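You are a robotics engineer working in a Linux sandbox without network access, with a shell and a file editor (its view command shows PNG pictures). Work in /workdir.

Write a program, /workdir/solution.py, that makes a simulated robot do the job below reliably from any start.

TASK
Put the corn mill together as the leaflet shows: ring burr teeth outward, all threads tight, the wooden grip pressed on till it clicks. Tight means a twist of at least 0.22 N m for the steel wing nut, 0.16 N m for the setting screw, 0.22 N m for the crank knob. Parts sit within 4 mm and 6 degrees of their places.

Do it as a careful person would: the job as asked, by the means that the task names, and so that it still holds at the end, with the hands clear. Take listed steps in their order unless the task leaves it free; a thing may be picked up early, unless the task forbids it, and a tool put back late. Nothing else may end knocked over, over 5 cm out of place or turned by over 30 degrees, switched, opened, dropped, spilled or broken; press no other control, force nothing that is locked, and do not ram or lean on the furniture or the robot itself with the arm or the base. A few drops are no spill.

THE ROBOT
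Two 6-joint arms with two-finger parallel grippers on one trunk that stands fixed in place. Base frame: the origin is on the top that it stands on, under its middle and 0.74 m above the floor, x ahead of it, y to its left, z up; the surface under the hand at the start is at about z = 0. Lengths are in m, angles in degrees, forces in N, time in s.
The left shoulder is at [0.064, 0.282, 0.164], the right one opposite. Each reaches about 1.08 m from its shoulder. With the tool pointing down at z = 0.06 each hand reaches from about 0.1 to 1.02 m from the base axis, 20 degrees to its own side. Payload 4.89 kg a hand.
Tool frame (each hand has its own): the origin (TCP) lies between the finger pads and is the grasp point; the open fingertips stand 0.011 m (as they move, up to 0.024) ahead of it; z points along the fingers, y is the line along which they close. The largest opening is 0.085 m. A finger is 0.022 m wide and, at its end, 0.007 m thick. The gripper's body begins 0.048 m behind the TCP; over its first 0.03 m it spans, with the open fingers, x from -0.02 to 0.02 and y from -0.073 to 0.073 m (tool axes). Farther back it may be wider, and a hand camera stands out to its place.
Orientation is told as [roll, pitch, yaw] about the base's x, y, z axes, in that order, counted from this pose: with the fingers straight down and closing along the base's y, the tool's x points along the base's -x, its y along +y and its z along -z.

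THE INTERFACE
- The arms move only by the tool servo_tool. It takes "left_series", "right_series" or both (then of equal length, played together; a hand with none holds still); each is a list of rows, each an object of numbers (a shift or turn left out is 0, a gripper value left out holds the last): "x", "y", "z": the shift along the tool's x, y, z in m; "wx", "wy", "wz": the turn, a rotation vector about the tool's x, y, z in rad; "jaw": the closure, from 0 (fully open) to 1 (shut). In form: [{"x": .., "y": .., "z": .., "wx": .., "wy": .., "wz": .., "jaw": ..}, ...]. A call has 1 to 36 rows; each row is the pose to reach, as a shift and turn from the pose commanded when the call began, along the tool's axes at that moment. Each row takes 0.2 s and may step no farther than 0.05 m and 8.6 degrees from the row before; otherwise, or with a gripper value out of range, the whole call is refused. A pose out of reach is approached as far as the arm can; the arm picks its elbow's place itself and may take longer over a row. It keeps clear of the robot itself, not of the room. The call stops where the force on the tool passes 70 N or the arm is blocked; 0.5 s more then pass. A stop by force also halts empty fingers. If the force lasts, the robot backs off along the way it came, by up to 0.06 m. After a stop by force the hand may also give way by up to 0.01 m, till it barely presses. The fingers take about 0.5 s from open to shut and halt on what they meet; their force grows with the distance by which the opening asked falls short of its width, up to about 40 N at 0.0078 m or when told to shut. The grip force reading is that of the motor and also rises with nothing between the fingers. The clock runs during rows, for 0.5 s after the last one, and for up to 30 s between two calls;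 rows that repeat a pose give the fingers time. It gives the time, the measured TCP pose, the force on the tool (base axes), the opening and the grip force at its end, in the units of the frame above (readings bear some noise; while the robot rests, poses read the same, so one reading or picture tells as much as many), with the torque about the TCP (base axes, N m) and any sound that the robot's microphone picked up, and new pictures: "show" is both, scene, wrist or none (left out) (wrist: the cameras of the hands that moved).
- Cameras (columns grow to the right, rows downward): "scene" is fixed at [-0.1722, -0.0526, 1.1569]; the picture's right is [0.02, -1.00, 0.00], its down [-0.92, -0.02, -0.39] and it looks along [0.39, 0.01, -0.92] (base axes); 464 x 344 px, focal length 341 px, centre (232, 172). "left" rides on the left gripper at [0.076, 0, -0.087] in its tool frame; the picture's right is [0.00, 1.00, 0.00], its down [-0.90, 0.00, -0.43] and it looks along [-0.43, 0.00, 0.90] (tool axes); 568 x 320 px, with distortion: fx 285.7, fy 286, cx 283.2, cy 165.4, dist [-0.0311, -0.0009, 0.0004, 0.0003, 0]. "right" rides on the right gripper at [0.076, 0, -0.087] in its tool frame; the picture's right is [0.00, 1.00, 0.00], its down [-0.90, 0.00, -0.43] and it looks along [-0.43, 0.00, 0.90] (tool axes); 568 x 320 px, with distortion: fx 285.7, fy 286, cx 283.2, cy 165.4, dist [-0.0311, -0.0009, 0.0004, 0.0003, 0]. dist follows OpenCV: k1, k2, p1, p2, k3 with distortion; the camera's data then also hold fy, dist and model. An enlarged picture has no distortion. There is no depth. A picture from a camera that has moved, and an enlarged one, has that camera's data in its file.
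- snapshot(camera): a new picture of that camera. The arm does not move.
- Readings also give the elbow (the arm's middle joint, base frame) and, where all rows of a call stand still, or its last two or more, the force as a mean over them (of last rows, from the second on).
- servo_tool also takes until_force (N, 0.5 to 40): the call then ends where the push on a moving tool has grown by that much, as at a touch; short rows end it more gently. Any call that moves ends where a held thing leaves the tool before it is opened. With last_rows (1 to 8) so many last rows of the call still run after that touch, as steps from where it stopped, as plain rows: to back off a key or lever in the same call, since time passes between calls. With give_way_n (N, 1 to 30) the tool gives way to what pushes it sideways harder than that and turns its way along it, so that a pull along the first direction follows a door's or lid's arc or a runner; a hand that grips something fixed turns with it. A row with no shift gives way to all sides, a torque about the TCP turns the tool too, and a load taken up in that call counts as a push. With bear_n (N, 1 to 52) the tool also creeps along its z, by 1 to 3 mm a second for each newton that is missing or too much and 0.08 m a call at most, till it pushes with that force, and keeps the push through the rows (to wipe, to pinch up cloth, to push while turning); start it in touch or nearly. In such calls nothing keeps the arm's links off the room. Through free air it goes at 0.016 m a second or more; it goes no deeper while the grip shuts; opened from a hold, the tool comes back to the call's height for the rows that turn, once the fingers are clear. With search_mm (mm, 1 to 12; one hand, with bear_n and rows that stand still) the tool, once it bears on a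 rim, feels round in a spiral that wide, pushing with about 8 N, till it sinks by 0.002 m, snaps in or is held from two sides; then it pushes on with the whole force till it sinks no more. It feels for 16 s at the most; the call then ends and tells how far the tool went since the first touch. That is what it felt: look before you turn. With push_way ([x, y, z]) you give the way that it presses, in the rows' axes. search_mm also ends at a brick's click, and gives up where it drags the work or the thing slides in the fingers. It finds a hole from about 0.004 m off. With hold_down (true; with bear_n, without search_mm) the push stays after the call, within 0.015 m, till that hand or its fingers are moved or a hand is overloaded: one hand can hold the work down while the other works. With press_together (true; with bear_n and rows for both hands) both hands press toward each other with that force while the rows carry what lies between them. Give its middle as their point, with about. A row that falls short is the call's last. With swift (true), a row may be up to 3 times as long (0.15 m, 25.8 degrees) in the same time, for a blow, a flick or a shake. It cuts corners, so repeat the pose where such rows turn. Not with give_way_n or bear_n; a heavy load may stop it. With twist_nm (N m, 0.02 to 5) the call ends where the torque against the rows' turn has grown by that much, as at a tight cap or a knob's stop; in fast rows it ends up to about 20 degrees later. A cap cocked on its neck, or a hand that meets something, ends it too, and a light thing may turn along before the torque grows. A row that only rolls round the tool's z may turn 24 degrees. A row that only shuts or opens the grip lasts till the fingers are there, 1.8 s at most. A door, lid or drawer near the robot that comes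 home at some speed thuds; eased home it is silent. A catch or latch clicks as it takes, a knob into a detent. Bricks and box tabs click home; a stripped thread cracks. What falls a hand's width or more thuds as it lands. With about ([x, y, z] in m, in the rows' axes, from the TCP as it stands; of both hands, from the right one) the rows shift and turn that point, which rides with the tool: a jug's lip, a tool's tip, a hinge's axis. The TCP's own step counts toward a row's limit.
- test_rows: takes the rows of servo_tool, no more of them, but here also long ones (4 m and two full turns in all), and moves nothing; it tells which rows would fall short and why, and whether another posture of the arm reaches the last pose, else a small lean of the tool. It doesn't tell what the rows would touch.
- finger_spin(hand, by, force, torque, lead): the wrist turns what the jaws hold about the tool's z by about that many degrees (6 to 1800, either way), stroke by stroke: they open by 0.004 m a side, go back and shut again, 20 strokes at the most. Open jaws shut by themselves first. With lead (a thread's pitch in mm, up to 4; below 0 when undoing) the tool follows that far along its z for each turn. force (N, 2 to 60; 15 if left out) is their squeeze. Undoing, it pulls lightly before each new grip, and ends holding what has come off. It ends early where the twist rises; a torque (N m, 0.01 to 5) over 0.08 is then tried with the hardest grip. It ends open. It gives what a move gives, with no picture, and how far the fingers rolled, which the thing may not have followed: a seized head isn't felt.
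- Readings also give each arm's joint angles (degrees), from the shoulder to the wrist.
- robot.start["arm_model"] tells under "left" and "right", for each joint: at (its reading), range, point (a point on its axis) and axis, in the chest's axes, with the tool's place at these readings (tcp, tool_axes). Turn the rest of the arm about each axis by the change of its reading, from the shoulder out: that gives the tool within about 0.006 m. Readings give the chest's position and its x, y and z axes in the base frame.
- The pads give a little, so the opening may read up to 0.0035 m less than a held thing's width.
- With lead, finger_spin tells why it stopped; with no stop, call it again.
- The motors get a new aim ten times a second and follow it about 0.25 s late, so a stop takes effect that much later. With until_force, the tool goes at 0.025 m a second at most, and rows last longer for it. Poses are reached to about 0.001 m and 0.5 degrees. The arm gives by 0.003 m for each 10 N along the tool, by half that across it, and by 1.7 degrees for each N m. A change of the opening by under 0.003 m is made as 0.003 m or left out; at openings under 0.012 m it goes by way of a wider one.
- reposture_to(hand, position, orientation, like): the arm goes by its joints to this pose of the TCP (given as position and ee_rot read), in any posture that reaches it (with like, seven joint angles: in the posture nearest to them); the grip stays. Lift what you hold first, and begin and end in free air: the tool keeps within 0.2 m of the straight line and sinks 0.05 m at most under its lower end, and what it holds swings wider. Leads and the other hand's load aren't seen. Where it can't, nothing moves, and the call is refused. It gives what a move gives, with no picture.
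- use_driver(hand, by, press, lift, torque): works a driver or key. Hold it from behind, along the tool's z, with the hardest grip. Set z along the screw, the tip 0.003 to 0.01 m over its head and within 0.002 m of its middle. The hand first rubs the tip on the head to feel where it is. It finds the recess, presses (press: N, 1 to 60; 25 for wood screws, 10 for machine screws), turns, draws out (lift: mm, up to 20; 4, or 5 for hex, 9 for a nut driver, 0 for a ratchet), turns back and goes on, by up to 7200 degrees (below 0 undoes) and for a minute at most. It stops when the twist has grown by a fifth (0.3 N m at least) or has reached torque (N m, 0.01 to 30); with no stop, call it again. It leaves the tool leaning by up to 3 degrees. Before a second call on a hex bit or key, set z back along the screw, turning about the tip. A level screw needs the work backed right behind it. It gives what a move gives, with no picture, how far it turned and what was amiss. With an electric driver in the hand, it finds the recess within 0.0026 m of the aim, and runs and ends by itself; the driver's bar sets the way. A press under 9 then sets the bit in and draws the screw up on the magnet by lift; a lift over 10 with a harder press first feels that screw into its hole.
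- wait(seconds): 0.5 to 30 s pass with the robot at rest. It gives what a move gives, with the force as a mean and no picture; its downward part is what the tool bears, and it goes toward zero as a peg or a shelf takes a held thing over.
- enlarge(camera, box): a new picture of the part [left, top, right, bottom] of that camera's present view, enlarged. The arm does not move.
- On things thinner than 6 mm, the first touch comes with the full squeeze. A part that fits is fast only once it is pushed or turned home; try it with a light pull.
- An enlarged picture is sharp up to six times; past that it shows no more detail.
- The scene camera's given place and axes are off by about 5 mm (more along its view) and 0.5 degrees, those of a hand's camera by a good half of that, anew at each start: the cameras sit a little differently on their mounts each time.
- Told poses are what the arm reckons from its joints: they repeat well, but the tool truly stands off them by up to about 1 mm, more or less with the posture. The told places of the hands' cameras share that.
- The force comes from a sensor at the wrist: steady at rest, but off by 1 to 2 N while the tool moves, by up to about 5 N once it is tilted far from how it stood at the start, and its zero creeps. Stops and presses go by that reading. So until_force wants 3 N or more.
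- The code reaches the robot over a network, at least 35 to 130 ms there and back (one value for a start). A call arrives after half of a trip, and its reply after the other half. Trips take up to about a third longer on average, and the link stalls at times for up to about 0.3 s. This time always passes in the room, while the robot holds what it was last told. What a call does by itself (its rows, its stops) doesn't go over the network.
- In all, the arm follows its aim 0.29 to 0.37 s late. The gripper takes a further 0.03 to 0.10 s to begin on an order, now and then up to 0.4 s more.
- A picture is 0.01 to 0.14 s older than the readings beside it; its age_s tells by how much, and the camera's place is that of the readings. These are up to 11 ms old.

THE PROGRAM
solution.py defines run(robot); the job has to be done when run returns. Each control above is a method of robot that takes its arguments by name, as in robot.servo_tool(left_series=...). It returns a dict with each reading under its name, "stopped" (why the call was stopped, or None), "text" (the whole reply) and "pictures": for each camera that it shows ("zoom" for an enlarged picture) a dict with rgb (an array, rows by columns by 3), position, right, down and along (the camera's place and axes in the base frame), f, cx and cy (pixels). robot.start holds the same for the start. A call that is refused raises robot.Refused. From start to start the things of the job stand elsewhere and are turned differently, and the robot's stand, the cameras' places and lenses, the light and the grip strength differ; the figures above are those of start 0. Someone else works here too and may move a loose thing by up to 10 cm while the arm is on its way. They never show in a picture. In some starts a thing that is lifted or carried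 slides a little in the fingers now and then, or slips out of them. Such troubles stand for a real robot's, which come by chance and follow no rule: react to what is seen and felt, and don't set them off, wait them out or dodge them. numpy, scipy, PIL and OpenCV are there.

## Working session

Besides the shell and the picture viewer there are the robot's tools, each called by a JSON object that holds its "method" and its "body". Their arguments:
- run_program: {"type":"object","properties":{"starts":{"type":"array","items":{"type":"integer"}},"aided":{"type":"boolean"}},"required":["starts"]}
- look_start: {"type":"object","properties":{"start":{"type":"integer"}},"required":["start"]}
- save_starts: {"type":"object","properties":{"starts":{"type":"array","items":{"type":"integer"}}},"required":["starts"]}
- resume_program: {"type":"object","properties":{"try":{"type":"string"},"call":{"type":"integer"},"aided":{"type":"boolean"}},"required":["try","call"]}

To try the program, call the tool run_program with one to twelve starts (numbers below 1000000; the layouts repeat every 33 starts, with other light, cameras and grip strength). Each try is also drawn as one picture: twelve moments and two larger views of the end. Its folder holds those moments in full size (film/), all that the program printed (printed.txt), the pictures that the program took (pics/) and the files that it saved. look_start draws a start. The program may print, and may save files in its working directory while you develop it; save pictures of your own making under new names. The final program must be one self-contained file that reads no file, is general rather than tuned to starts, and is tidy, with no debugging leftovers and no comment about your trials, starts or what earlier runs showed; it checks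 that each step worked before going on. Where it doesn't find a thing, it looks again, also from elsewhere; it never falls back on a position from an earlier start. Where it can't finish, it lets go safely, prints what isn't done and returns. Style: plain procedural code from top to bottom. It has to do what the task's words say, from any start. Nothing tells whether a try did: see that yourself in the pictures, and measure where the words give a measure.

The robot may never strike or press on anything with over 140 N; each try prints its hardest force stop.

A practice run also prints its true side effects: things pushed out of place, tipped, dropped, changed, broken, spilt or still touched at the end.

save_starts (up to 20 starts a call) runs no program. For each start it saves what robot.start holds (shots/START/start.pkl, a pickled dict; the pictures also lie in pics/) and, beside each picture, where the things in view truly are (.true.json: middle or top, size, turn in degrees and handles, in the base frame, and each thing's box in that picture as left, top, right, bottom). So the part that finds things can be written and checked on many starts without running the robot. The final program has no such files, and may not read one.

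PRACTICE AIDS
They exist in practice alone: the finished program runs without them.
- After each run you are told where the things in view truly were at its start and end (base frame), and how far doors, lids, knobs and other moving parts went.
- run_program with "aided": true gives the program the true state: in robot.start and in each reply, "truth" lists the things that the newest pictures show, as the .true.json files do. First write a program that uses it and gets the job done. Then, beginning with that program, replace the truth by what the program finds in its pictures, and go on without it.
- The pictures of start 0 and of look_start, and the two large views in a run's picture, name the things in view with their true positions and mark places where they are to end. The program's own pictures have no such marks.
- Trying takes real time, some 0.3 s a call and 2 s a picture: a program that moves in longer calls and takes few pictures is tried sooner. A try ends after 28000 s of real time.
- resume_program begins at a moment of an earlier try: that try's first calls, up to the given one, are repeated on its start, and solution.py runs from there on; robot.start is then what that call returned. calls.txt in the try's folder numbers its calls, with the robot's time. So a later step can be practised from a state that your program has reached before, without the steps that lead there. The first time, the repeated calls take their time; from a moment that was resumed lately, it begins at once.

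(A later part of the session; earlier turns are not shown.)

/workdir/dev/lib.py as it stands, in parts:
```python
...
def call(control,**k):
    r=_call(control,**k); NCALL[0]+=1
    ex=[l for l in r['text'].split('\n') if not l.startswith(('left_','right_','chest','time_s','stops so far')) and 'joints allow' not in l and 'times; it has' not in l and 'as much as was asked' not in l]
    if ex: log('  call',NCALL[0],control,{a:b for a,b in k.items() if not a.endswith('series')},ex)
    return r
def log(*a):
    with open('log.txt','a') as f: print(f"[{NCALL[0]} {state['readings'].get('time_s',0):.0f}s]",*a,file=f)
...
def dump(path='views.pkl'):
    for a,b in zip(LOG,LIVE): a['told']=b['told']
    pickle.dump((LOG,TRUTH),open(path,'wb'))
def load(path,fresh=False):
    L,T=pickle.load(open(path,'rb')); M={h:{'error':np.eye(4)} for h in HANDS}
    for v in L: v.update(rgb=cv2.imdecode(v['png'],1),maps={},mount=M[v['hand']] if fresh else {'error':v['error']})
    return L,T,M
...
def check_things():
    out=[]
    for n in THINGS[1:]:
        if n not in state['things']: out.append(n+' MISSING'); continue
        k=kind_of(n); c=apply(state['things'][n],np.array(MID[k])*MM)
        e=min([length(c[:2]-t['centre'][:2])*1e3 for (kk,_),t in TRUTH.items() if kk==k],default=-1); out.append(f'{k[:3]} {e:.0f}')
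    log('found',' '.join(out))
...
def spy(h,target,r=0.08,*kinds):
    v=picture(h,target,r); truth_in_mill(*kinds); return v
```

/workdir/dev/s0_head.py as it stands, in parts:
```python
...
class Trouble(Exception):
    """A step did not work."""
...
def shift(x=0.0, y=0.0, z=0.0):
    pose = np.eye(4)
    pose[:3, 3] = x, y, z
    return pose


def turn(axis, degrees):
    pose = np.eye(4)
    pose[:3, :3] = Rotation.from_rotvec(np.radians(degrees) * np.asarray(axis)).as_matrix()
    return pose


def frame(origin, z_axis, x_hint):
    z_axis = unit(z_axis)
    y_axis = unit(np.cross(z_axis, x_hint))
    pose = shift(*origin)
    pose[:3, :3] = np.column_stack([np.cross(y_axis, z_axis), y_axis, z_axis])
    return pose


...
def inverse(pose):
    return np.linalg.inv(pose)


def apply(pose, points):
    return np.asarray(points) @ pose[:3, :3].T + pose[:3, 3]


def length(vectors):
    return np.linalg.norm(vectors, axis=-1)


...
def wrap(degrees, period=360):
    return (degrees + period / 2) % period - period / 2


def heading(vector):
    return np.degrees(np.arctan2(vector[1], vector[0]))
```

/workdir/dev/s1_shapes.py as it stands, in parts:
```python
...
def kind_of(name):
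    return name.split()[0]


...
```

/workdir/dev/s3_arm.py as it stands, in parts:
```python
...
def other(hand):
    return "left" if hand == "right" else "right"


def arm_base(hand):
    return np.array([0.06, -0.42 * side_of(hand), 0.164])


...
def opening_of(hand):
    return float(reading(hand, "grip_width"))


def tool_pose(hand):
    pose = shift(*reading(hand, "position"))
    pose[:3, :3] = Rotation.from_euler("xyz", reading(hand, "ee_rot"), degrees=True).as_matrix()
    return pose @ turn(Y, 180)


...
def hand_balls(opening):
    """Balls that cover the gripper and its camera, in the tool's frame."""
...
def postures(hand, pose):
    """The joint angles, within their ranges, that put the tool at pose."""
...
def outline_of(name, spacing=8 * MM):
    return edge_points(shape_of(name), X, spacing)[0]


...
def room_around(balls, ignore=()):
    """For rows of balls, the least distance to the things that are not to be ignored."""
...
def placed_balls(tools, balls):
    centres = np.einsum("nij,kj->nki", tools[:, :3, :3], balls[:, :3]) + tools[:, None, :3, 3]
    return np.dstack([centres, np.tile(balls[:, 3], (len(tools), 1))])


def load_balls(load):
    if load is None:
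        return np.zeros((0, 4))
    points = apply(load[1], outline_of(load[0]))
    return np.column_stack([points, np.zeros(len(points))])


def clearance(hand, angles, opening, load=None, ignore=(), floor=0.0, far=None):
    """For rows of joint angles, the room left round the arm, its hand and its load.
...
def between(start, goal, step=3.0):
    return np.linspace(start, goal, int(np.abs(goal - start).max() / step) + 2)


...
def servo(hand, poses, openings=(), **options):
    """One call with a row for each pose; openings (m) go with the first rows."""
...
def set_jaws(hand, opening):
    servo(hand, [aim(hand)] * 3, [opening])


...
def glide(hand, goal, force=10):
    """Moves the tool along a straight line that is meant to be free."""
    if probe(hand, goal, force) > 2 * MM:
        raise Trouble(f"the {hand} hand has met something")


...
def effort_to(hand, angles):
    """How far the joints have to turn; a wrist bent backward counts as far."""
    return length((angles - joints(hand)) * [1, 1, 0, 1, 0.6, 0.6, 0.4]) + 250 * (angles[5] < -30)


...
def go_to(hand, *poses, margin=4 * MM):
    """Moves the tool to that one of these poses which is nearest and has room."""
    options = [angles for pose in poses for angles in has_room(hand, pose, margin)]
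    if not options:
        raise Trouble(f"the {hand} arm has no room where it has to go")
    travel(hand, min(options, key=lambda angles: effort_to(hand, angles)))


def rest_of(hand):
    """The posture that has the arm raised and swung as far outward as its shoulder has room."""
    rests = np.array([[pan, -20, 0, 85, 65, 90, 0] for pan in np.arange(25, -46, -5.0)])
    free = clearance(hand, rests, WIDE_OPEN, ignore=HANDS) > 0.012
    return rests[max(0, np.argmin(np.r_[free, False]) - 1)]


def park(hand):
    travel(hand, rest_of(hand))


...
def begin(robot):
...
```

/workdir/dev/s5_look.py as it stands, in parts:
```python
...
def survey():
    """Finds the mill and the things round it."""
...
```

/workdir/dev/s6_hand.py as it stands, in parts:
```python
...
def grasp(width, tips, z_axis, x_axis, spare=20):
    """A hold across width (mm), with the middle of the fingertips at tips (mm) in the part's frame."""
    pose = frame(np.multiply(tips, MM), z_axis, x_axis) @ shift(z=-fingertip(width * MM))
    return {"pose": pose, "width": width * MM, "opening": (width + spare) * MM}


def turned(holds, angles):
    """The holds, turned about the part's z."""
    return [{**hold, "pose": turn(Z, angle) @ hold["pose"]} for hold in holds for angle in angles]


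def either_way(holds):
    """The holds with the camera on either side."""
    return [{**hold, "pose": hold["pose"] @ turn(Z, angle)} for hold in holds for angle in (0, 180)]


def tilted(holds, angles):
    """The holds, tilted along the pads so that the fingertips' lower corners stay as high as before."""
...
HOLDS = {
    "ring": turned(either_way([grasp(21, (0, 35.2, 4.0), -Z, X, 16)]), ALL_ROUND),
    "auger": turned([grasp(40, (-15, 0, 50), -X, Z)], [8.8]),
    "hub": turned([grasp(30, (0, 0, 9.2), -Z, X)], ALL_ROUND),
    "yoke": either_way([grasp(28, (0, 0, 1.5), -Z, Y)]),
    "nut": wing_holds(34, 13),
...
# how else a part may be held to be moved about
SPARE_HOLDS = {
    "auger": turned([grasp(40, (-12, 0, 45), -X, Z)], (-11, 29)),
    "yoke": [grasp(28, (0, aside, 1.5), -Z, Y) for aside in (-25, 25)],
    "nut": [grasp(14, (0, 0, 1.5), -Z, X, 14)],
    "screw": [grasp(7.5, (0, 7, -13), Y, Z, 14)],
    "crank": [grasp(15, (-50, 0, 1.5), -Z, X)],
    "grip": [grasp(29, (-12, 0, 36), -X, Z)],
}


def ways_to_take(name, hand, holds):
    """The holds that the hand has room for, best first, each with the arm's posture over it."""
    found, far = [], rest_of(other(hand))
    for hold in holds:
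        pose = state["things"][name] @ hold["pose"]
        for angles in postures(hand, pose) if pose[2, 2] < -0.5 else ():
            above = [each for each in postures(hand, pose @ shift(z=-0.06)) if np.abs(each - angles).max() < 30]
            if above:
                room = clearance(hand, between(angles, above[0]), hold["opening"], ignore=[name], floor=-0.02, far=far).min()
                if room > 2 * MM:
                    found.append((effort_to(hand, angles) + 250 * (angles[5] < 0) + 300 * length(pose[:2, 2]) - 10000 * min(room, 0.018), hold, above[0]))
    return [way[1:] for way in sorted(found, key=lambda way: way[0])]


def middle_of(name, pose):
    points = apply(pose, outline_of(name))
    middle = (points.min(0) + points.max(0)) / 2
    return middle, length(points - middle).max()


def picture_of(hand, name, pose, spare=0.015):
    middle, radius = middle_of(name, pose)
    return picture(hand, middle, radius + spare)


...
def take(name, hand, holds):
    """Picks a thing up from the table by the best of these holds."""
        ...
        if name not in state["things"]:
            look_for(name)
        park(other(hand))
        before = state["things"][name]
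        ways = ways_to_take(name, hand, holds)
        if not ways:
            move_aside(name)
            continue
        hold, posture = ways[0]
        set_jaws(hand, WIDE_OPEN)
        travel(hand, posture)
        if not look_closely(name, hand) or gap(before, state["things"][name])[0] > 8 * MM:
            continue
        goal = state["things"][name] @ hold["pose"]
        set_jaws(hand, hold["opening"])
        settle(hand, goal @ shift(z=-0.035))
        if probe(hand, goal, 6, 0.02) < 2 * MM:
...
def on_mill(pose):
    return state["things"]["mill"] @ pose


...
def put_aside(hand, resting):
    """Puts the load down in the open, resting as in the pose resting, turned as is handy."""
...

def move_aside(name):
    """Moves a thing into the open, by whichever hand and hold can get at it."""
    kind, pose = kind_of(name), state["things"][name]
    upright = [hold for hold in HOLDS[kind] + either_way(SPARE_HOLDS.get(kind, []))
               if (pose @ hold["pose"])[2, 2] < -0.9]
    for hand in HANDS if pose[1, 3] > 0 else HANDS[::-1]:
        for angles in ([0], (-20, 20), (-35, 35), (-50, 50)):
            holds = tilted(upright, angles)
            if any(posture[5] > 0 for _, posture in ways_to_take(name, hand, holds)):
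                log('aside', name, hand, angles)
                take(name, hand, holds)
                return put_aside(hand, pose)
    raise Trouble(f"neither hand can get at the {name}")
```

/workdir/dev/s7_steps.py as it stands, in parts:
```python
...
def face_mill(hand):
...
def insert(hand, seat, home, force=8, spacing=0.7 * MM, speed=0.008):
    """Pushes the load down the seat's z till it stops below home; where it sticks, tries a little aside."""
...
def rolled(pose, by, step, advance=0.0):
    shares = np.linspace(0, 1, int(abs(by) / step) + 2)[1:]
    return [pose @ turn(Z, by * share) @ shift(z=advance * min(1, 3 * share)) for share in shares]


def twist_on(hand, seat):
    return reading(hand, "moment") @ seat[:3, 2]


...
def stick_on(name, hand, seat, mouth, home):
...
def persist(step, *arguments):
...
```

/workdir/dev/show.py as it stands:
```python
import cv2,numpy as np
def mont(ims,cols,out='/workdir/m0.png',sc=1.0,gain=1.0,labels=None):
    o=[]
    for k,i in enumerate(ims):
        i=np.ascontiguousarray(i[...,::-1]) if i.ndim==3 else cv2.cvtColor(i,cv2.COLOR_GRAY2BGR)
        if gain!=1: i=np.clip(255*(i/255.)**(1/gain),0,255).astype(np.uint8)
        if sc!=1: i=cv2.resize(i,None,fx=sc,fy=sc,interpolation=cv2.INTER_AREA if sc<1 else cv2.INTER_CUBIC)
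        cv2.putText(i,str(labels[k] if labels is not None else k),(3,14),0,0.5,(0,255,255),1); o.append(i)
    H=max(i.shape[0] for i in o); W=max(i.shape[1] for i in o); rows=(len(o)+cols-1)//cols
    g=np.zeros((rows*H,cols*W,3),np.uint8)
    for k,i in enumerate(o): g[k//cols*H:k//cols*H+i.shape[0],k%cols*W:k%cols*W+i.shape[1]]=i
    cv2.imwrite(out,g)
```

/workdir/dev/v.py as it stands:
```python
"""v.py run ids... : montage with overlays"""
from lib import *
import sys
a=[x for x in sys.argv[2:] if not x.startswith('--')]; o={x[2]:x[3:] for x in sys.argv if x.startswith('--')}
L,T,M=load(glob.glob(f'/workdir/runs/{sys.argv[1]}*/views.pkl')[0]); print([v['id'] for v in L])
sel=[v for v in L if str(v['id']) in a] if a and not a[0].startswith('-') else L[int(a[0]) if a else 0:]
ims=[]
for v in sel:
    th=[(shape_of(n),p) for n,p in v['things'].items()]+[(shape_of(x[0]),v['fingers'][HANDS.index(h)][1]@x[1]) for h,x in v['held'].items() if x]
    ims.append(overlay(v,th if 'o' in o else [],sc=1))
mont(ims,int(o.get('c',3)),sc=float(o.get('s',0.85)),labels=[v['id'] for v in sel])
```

View /workdir/m0.png

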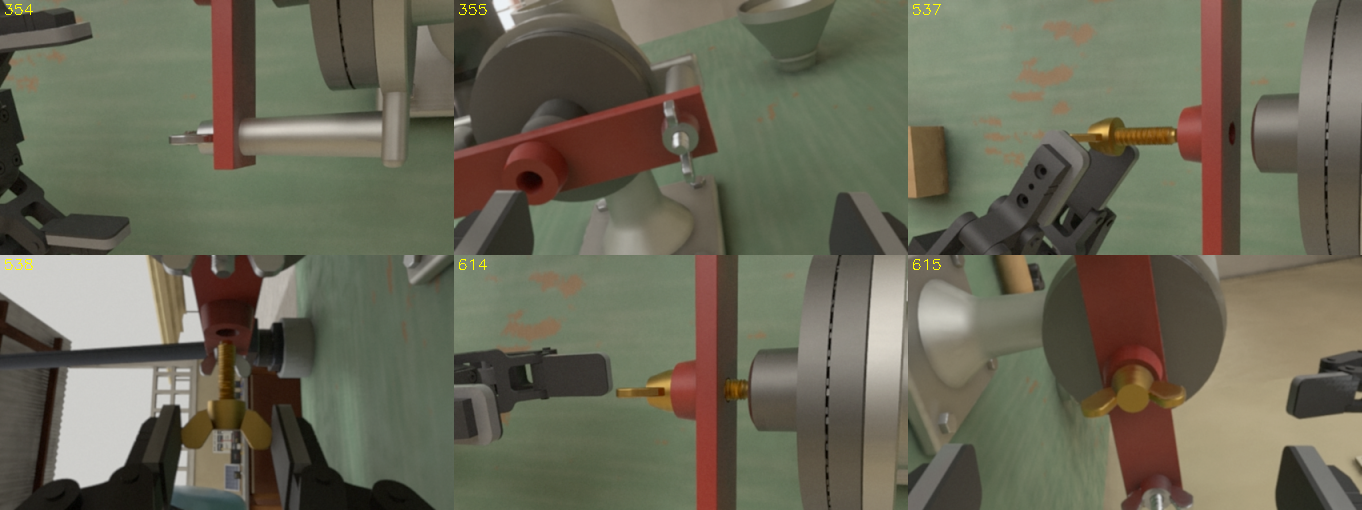

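```bash
cat > /workdir/solution.py <<'E'
import sys; sys.path.insert(0,'/workdir/dev')
from lib import *
def trial(name,hand,seat,tips):
    part=state['things'].pop(name)
    w=14 if tips<8 else 3.2
    hold=grasp(w,(0,0,tips),-Z,X)
    up=frame(apply(seat,hold['pose'][:3,3]),-seat[:3,2],Z)
    roll=wrap(heading((inverse(up)@part@hold['pose'])[:3,0])+45,180)-45
    h=(inverse(seat)@part)[2,3]; log('roll',roll,'h',h)
    set_jaws(hand,0.05)
    go_to(hand,up@turn(Z,roll)@shift(z=-h-0.025))
    glide(hand,up@turn(Z,roll)@shift(z=-h-MM),6); set_jaws(hand,0); log(opening_of(hand))
    def tw(): return round(float(twist_on(hand,seat)),2)
    def ang(): return round(heading((inverse(up)@tool_pose(hand))[:3,0]),1)
    out=[]
    for stroke in range(20):
        by=min(179.9,90-roll)
        reply=servo(hand,rolled(aim(hand),by,16,1.5*MM),twist_nm=0.12); out.append((tw(),opening_of(hand)))
        if reply['stopped']: break
        h=max(0,h-by/360*MM); roll+=by-179.9
        servo(hand,[aim(hand)]+rolled(up@turn(Z,roll+179.9)@shift(z=-h),-1,8),[0.05]); servo(hand,rolled(aim(hand),-179.9,23)); set_jaws(hand,0)
    log(out,ang())
    if ang()>20:
        set_jaws(hand,0.05); servo(hand,rolled(aim(hand),-179.9,23)); set_jaws(hand,0)
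    for k in range(22):
        r=servo(hand,rolled(aim(hand),3,8)); t=[tw()]
        for j in range(3): call('wait',seconds=0.5); t.append(tw())
        log(ang(),t,opening_of(hand))
        if min(t)>1.2 or 'crack' in r['text']: break
    spy(hand,seat[:3,3],0.03)
    set_jaws(hand,0.05); glide(hand,aim(hand)@shift(z=-0.04)); state['things'][name]=seat;  spy(hand,seat[:3,3],0.03)
def run(robot):
    begin(robot)
    try:
        survey(); check_things()
        for (k,c),t in TRUTH.items():
            if k=='leaflet': state['things']['leaflet']=shift(*c[:2])@turn(Z,t['yaw']+90)
        park('left'); face_mill('right')
        persist(fit_yoke)
        for i,tips in ((0,10.5),(1,2.5)):
            seat = on_mill(STUDS[i] @ shift(z=57.9 * MM))@turn(Z,30*i)
            stick_on(f"nut {i + 1}", "right", seat, 18.1 * MM, 9 * MM)
            trial(f"nut {i + 1}",'right',seat,tips)
    except Trouble as e: log('TROUBLE',e)
    finally: dump()
E
```

```text
(no output)
```

{"method": "run_program", "body": {"starts": [1], "aided": true}}

```text
start 1: the program ran to its end; ended at 118 s after 49 calls; force stops 0; side effects: none; picture: runs/027_start1/film.png
truly, at the start (base frame, m): ring burr middle [0.367, -0.13, 0.005], turned 148.0 degrees; mill auger middle [0.504, -0.244, 0.02], turned 19.0 degrees; hub burr middle [0.222, -0.421, 0.015], turned -121.0 degrees; mill yoke middle [0.149, 0.024, 0.01], turned 20.0 degrees; corn mill crank middle [0.117, 0.204, 0.03], turned -123.0 degrees; corn hopper middle [0.53, 0.305, 0.045], turned 65.0 degrees; steel wing nut middle [0.553, 0.108, 0.009], turned 37.0 degrees; setting screw middle [0.252, -0.167, 0.009], turned -152.0 degrees; crank knob middle [0.375, 0.261, 0.01], turned -70.0 degrees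; crank grip middle [0.353, 0.183, 0.015], turned -2.0 degrees; leaflet middle [0.681, -0.186, 0.133], turned -87.0 degrees; screw block middle [0.399, -0.408, 0.018], turned -88.0 degrees
truly, at the end (base frame, m): ring burr middle [0.367, -0.13, 0.005], turned 148.0 degrees; mill auger middle [0.504, -0.244, 0.02], turned 19.0 degrees; mill yoke middle [0.084, 0.055, 0.01], turned 23.0 degrees; corn mill crank middle [0.117, 0.204, 0.03], turned -123.0 degrees; corn hopper middle [0.53, 0.305, 0.045], turned 65.0 degrees; steel wing nut middle [0.553, 0.108, 0.009], turned 37.0 degrees; steel wing nut middle [0.224, 0.015, 0.009], turned -97.0 degrees; setting screw middle [0.252, -0.167, 0.009], turned -152.0 degrees; crank knob middle [0.375, 0.261, 0.01], turned -70.0 degrees; crank grip middle [0.353, 0.183, 0.015], turned -2.0 degrees
```

```bash
cd /workdir && awk '/see yoke/{f=1} f' runs/027_start1/log.txt | grep -v -e anchor -e truth -e load -e close | sed 's/  */ /g' | sed -E 's/^\[[0-9]+ [0-9]+s\] //' | cut -c1-260
```

```text
(no output)
```

```bash
cd /workdir && tail -n 8 runs/027_start1/log.txt | cut -c1-250; cd dev; python v.py 027_start1 -3 --s0.8 --o
```

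```text
[34 69s] found leaflet MISSING hop 1 yok 2 cra 0 blo 2 gri 0 scr 2 hub 4 rin 0 aug 1 kno 3 nut 1 nut 1
[41 97s] aside yoke left (-20, 20)
[46 112s] close yoke (-0.33 -1.35 0.00 | 0.00 -0.00 1.83) 0.1 [ 61.   14.6   0.  111.3 105.9  92.7  -8. ]
[49 118s] TROUBLE neither hand can get at the yoke
[49 118s] TROUBLE neither hand can get at the yoke
[2, 4, 7, 9, 11, 13, 16, 19, 22, 24, 26, 28, 31, 34, 36, 39, 41, 46, 49]
```

View /workdir/m0.png

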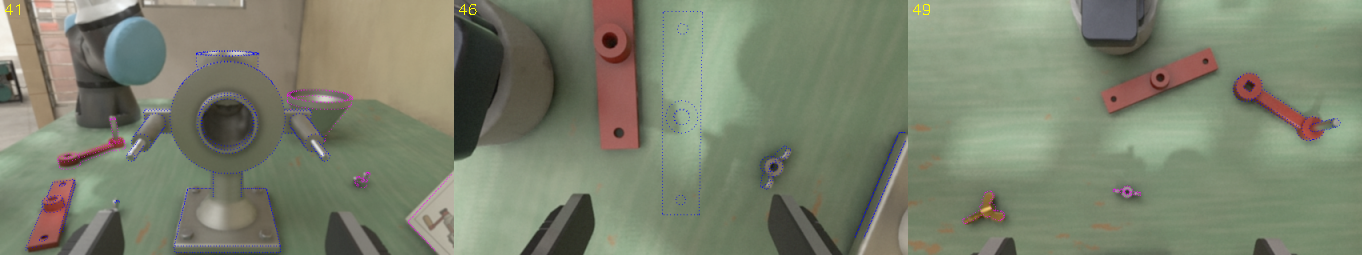

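```bash
cd /workdir/dev && python - <<'E'
s=open('s6_hand.py').read()
a=s.index('SPARE_HOLDS = {'); b=s.index('def middle_of')
s=s[:a]+'''SPARE_HOLDS = {
    "ring": HOLDS["ring"][:12],
    "auger": turned([grasp(40, (-12, 0, along), -X, Z) for along in (25, 45, 65)], (-21, -6, 9, 24, 39)),
    "hub": HOLDS["hub"][:6],
    "yoke": [grasp(28, (0, aside, 1.5), -Z, Y, 16) for aside in (0, -28, 28, -52, 52)],
    "nut": [grasp(34, (0, 0, 5), -Z, Y, 16)] + turned([grasp(14, (0, 0, 1.5), -Z, X, 16)], (0, -25, 25)),
    "screw": [grasp(40, (0, 5.5, 15), Y, Z, 16), grasp(7.5, (0, 7, -14), Y, Z, 14)],
    "crank": [grasp(16, (along, 0, 1.5), -Z, X) for along in (-30, -50, -68)]
             + turned([grasp(32, (0, 0, 1.5), -Z, X, 14)], (0, -30, 30)),
    "knob": HOLDS["knob"][:3],
    "grip": turned([grasp(29, (-7, 0, along), -X, Z, 14) for along in (25, 50)], (0, -15, 15)),
    "hopper": HOLDS["hopper"][:12],
}


def ways_to_take(name, hand, holds):
    """The holds that the hand has room for, best first: how awkward each is, it, and the posture before it."""
    found, far = [], rest_of(other(hand))
    for hold in holds:
        pose = state["things"][name] @ hold["pose"]
        if pose[2, 2] > -0.45 or room_around(placed_balls(pose[None], hand_balls(hold["opening"])), [name]) < 2 * MM:
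            continue
        for angles in postures(hand, pose):
            above = [each for each in postures(hand, pose @ shift(z=-0.06)) if np.abs(each - angles).max() < 30]
            if above:
                room = clearance(hand, between(angles, above[0], 5), hold["opening"], None, [name], -0.02, far).min()
                if room > 2 * MM:
                    found.append((effort_to(hand, angles) + 300 * length(pose[:2, 2]) - 20000 * min(room, 0.015)
                                  + 3000 * length(pose[:2, 3] - middle_of(name, state["things"][name])[0][:2]),
                                  hold, above[0]))
    return sorted(found, key=lambda way: way[0])


'''+s[b:]
s=s.replace("hold, posture = ways[0]","_, hold, posture = ways[0]")
a=s.index('def move_aside')
s=s[:a]+'''def move_aside(name):
    """Moves a thing into the open, by whichever hand and hold can get at it."""
    pose = state["things"][name]
    holds = either_way(tilted(SPARE_HOLDS[kind_of(name)], (0, -20, 20, -35, 35, -50, 50)))
    for hand in HANDS if pose[1, 3] > 0 else HANDS[::-1]:
        if ways_to_take(name, hand, holds):
            log('aside', name, hand)
            take(name, hand, holds)
            return put_aside(hand, pose)
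    raise Trouble(f"neither hand can get at the {name}")
'''
open('s6_hand.py','w').write(s)
E
cat > t_reach.py <<'E'
from lib import *
import time,sys
rng=np.random.default_rng(1); N=int(sys.argv[1])
base=pickle.load(open(f'/workdir/data/survey/5.things','rb'))
mill=base['mill']; leaf=shift(.665,-.254)@turn(Z,1)
ims=[]
for n in sys.argv[2:]:
    im=np.full((330,560,3),255,np.uint8); bad=0; t0=time.time(); k=0
    px=lambda p:(int(280-p[1]*500),int(320-p[0]*500))
    for p in apply(mill,outline_of('mill',3*MM)): cv2.circle(im,px(p),0,(0,0,0))
    while k<N:
        xy=rng.uniform((0.03,-.52),(.62,.52)) if k%2 else mill[:2,3]+rng.uniform((-.16,-.13),(.16,.2))
        P=shift(*xy)@turn(Z,rng.uniform(0,360))@RESTING.get(n,np.eye(4))
        state.update(things={'mill':mill,'leaflet':leaf,n:P},held=dict.fromkeys(HANDS),readings={f'{h}_{kk}':x for h in HANDS for kk,x in (('joint angles',[-45,-20,0,85,65,90,0]),('grip_width',.085))})
        pts=load_balls((n,P))
        if room_around(pts[None],[n])[0]<0.012 or length(pts[:,:2]).min()<0.07 or min(length(pts[:,:2]-arm_base(h)[:2]).min() for h in HANDS)<0.1: continue
        k+=1; ok=False
        for a in ([0],(-35,35),(-20,20),(-50,50)):
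            ok=ok or any(ways_to_take(n,h,either_way(tilted(SPARE_HOLDS[n],a))) for h in (HANDS if xy[1]>0 else HANDS[::-1]))
        bad+=not ok
        cv2.circle(im,px(P[:3,3]),2,(0,160,0) if ok else (255,0,0),-1)
        if not ok:
            for p in pts: cv2.circle(im,px(p),0,(255,0,0))
    print(n,bad,N,f'{time.time()-t0:.0f}s'); ims.append(im)
mont(ims,3,sc=0.8,labels=sys.argv[2:])
E
python t_reach.py 160 nut screw knob grip yoke crank hub ring auger
```

```text
nut 0 160 8s
screw 4 160 5s
knob 0 160 5s
grip 2 160 7s
yoke 0 160 7s
crank 1 160 8s
hub 0 160 8s
ring 0 160 12s
auger 0 160 21s
```

View /workdir/m0.png

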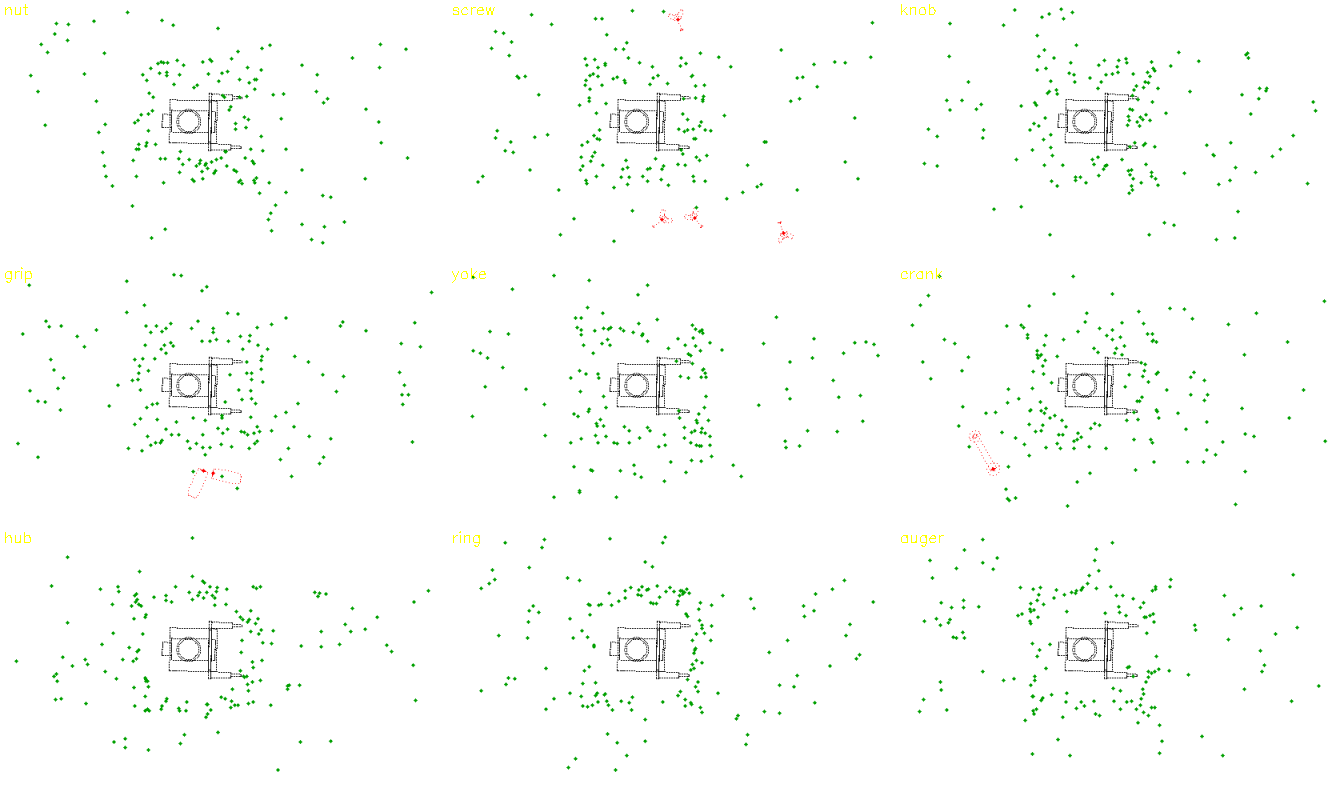

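{"method": "run_program", "body": {"starts": [1], "aided": true}}

```text
start 1: the program ran to its end; ended at 773 s after 443 calls; force stops 0; side effects: none; picture: runs/028_start1/film.png
truly, at the start (base frame, m): ring burr middle [0.367, -0.13, 0.005], turned 148.0 degrees; mill auger middle [0.504, -0.244, 0.02], turned 19.0 degrees; hub burr middle [0.222, -0.421, 0.015], turned -121.0 degrees; mill yoke middle [0.149, 0.024, 0.01], turned 20.0 degrees; corn mill crank middle [0.117, 0.204, 0.03], turned -123.0 degrees; corn hopper middle [0.53, 0.305, 0.045], turned 65.0 degrees; steel wing nut middle [0.553, 0.108, 0.009], turned 37.0 degrees; setting screw middle [0.252, -0.167, 0.009], turned -152.0 degrees; crank knob middle [0.375, 0.261, 0.01], turned -70.0 degrees; crank grip middle [0.353, 0.183, 0.015], turned -2.0 degrees; leaflet middle [0.681, -0.186, 0.133], turned -87.0 degrees; screw block middle [0.399, -0.408, 0.018], turned -88.0 degrees
truly, at the end (base frame, m): ring burr middle [0.367, -0.13, 0.005], turned 148.0 degrees; mill auger middle [0.504, -0.244, 0.02], turned 19.0 degrees; hub burr middle [0.222, -0.421, 0.015], turned -121.0 degrees; mill yoke middle [0.367, -0.088, 0.134], turned -178.0 degrees; corn mill crank middle [0.117, 0.204, 0.03], turned -123.0 degrees; corn hopper middle [0.53, 0.305, 0.045], turned 65.0 degrees; steel wing nut middle [0.429, -0.097, 0.135], turned 2.0 degrees; steel wing nut middle [0.305, -0.098, 0.135], turned 2.0 degrees; setting screw middle [0.252, -0.167, 0.009], turned -152.0 degrees; crank knob middle [0.375, 0.261, 0.01], turned -70.0 degrees; crank grip middle [0.353, 0.183, 0.015], turned -2.0 degrees; screw block middle [0.399, -0.408, 0.018], turned -88.0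 degrees; leaflet middle [0.681, -0.186, 0.133], turned -87.0 degrees
```

```bash
cd /workdir && awk '/aside/{f=1} f' runs/028_start1/log.txt | grep -v -e anchor -e truth -e load | sed 's/  */ /g' | sed -E 's/^\[[0-9]+ [0-9]+s\] //' | cut -c1-260
```

```text
aside yoke left
close yoke (2.13 -1.13 0.00 | -0.07 -0.01 0.11) 0.91 [ 59.3 5.7 0. 125.7 131.2 89.6 -10.1]
closed 0.028 (-0.42 0.25 0.26 | 0.13 -0.16 0.02) [0.2 0.8 1.7]
close yoke (-0.63 0.38 -0.00 | 0.03 -0.04 0.11) 0.9 [ 0.7 -16.9 0. 145.2 127.9 89.9 70.1]
closed 0.028 (-0.26 -0.21 -0.43 | 0.05 0.07 -0.19) [-0.5 0. -0.2]
push (0.01 0.27 -0.66 | 0.14 -1.42 0.06) [ 2.9 -1.3 6.5] [0.06 0.21 0.02]
see yoke (-0.96 -0.53 50.62 | -1.61 0.19 -179.89) 0.86
close nut 1 (-1.28 0.21 -0.05 | 0.11 0.01 -0.11) 0.58 [ 36.2 37.1 0. 79. 116.4 89.7 89.1]
closed 0.0336 (0.10 0.32 -0.43 | -0.12 0.16 -0.21) [ 0. -0.1 0.2]
push (-0.56 -0.83 6.21 | -0.17 -0.01 0.11) [ 1.5 -1.8 0.1] [ 0.18 0.3 -0.02]
see nut 1 (0.14 -61.94 64.26 | -0.62 1.73 179.69) 0.68
roll 0.3975287032937729 h 0.006361455854327805
0.0036
call 147 servo_tool {'twist_nm': 0.12} ['stopped in row 2 (right hand): the torque grew by the amount asked; the commanded pose is now the measured one']
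[(0.03, 0.0036), (0.05, 0.0036), (0.06, 0.0036), (0.05, 0.0036), (-0.04, 0.0036)] -89.2
-86.9 [0.04, 0.03, 0.03, 0.02] 0.0036
-84.1 [0.05, 0.01, 0.02, 0.03] 0.0036
-80.8 [0.05, 0.02, 0.01, 0.01] 0.0036
-78.0 [0.04, 0.04, 0.02, 0.03] 0.0036
-74.7 [0.04, 0.04, 0.02, 0.04] 0.0036
-71.9 [0.05, 0.03, 0.01, 0.04] 0.0036
-68.9 [0.04, 0.05, 0.02, 0.03] 0.0036
-65.9 [0.06, 0.05, 0.05, 0.05] 0.0036
-62.8 [0.03, 0.03, 0.02, 0.02] 0.0036
-59.7 [0.06, 0.05, 0.06, 0.06] 0.0036
-57.1 [0.04, 0.01, 0.03, 0.04] 0.0036
-53.9 [0.04, 0.03, 0.02, 0.02] 0.0036
-50.9 [0.05, 0.03, 0.03, -0.0] 0.0036
-47.8 [0.06, 0.03, 0.03, 0.03] 0.0036
-44.8 [0.03, 0.02, 0.03, 0.03] 0.0036
-41.8 [0.06, 0.04, 0.03, 0.03] 0.0036
-38.8 [0.07, 0.05, 0.05, 0.04] 0.0036
-35.9 [0.05, 0.04, 0.02, 0.04] 0.0036
-32.9 [0.04, 0.04, 0.04, 0.03] 0.0036
-29.9 [0.06, 0.05, 0.05, 0.03] 0.0036
-26.7 [0.05, 0.03, 0.02, 0.03] 0.0036
-23.9 [0.02, -0.01, 0.03, 0.02] 0.0036
close nut 2 (-0.83 -0.29 -0.04 | 0.00 0.05 -0.07) 0.51 [ 53. 7.1 0. 124.2 131.5 90.4 60. ]
closed 0.0 (0.37 -0.28 0.32 | -0.17 0.01 0.11) [0.2 0.6 0.4]
close nut 2 (-1.18 -0.90 0.00 | 0.00 0.00 1.01) 0.0 [ 52.5 6.5 0. 124.2 130.6 89.8 59.9]
close nut 2 (-1.73 -0.13 -0.02 | 0.06 -0.01 -1.20) 0.52 [ 59. 13.6 0. 115.5 129.6 90.1 73.9]
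closed 0.0336 (-0.44 -0.07 0.34 | -0.09 -0.14 0.30) [-0.4 0. 0.9]
push (0.66 -0.01 6.38 | -0.64 -0.45 0.04) [ 0.6 -1.1 0.6] [0.3 0.01 0.03]
see nut 2 (0.31 62.02 63.94 | 2.39 -0.12 -150.74) 0.62
roll -29.151019801208463 h 0.006039741226007547
0.014
call 351 servo_tool {'twist_nm': 0.12} ['stopped in row 7 (right hand): the torque grew by the amount asked; the commanded pose is now the measured one']
[(0.03, 0.014), (0.03, 0.0144), (0.04, 0.0144), (0.02, 0.0144), (0.04, 0.0144), (0.05, 0.0144), (0.04, 0.0144), (0.05, 0.0144), (0.04, 0.0144), (0.02, 0.0144), (0.06, 0.0144), (0.03, 0.0144), (-0.12, 0.0132)] -4.5
-2.1 [0.17, 0.06, -0.05, 0.12] 0.0132
0.8 [0.21, 0.05, 0.11, -0.01] 0.0132
3.6 [0.26, 0.25, 0.24, 0.01] 0.0132
6.7 [0.3, 0.15, 0.28, 0.14] 0.0132
9.7 [0.33, 0.34, 0.16, 0.11] 0.0132
12.6 [0.41, 0.24, 0.11, 0.27] 0.0132
15.7 [0.43, 0.43, 0.27, 0.08] 0.0132
18.6 [0.46, 0.21, 0.14, 0.24] 0.0132
21.6 [0.43, 0.36, 0.3, 0.22] 0.0132
24.5 [0.54, 0.24, 0.2, 0.23] 0.0132
27.4 [0.44, 0.51, 0.32, 0.16] 0.0132
30.3 [0.54, 0.34, 0.56, 0.33] 0.0132
33.2 [0.4, 0.46, 0.45, 0.55] 0.0136
36.2 [0.74, 0.68, 0.6, 0.54] 0.0136
39.1 [0.78, 0.68, 0.4, 0.3] 0.0136
42.3 [0.81, 0.63, 0.48, 0.34] 0.0136
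45.0 [0.67, 0.47, 0.6, 0.35] 0.0136
48.0 [0.89, 0.53, 0.46, 0.41] 0.0136
51.0 [0.69, 0.62, 0.51, 0.58] 0.0136
53.9 [0.85, 0.67, 0.56, 0.53] 0.014
56.8 [1.03, 0.79, 0.69, 0.61] 0.014
59.8 [0.91, 0.86, 0.73, 0.57] 0.014
```

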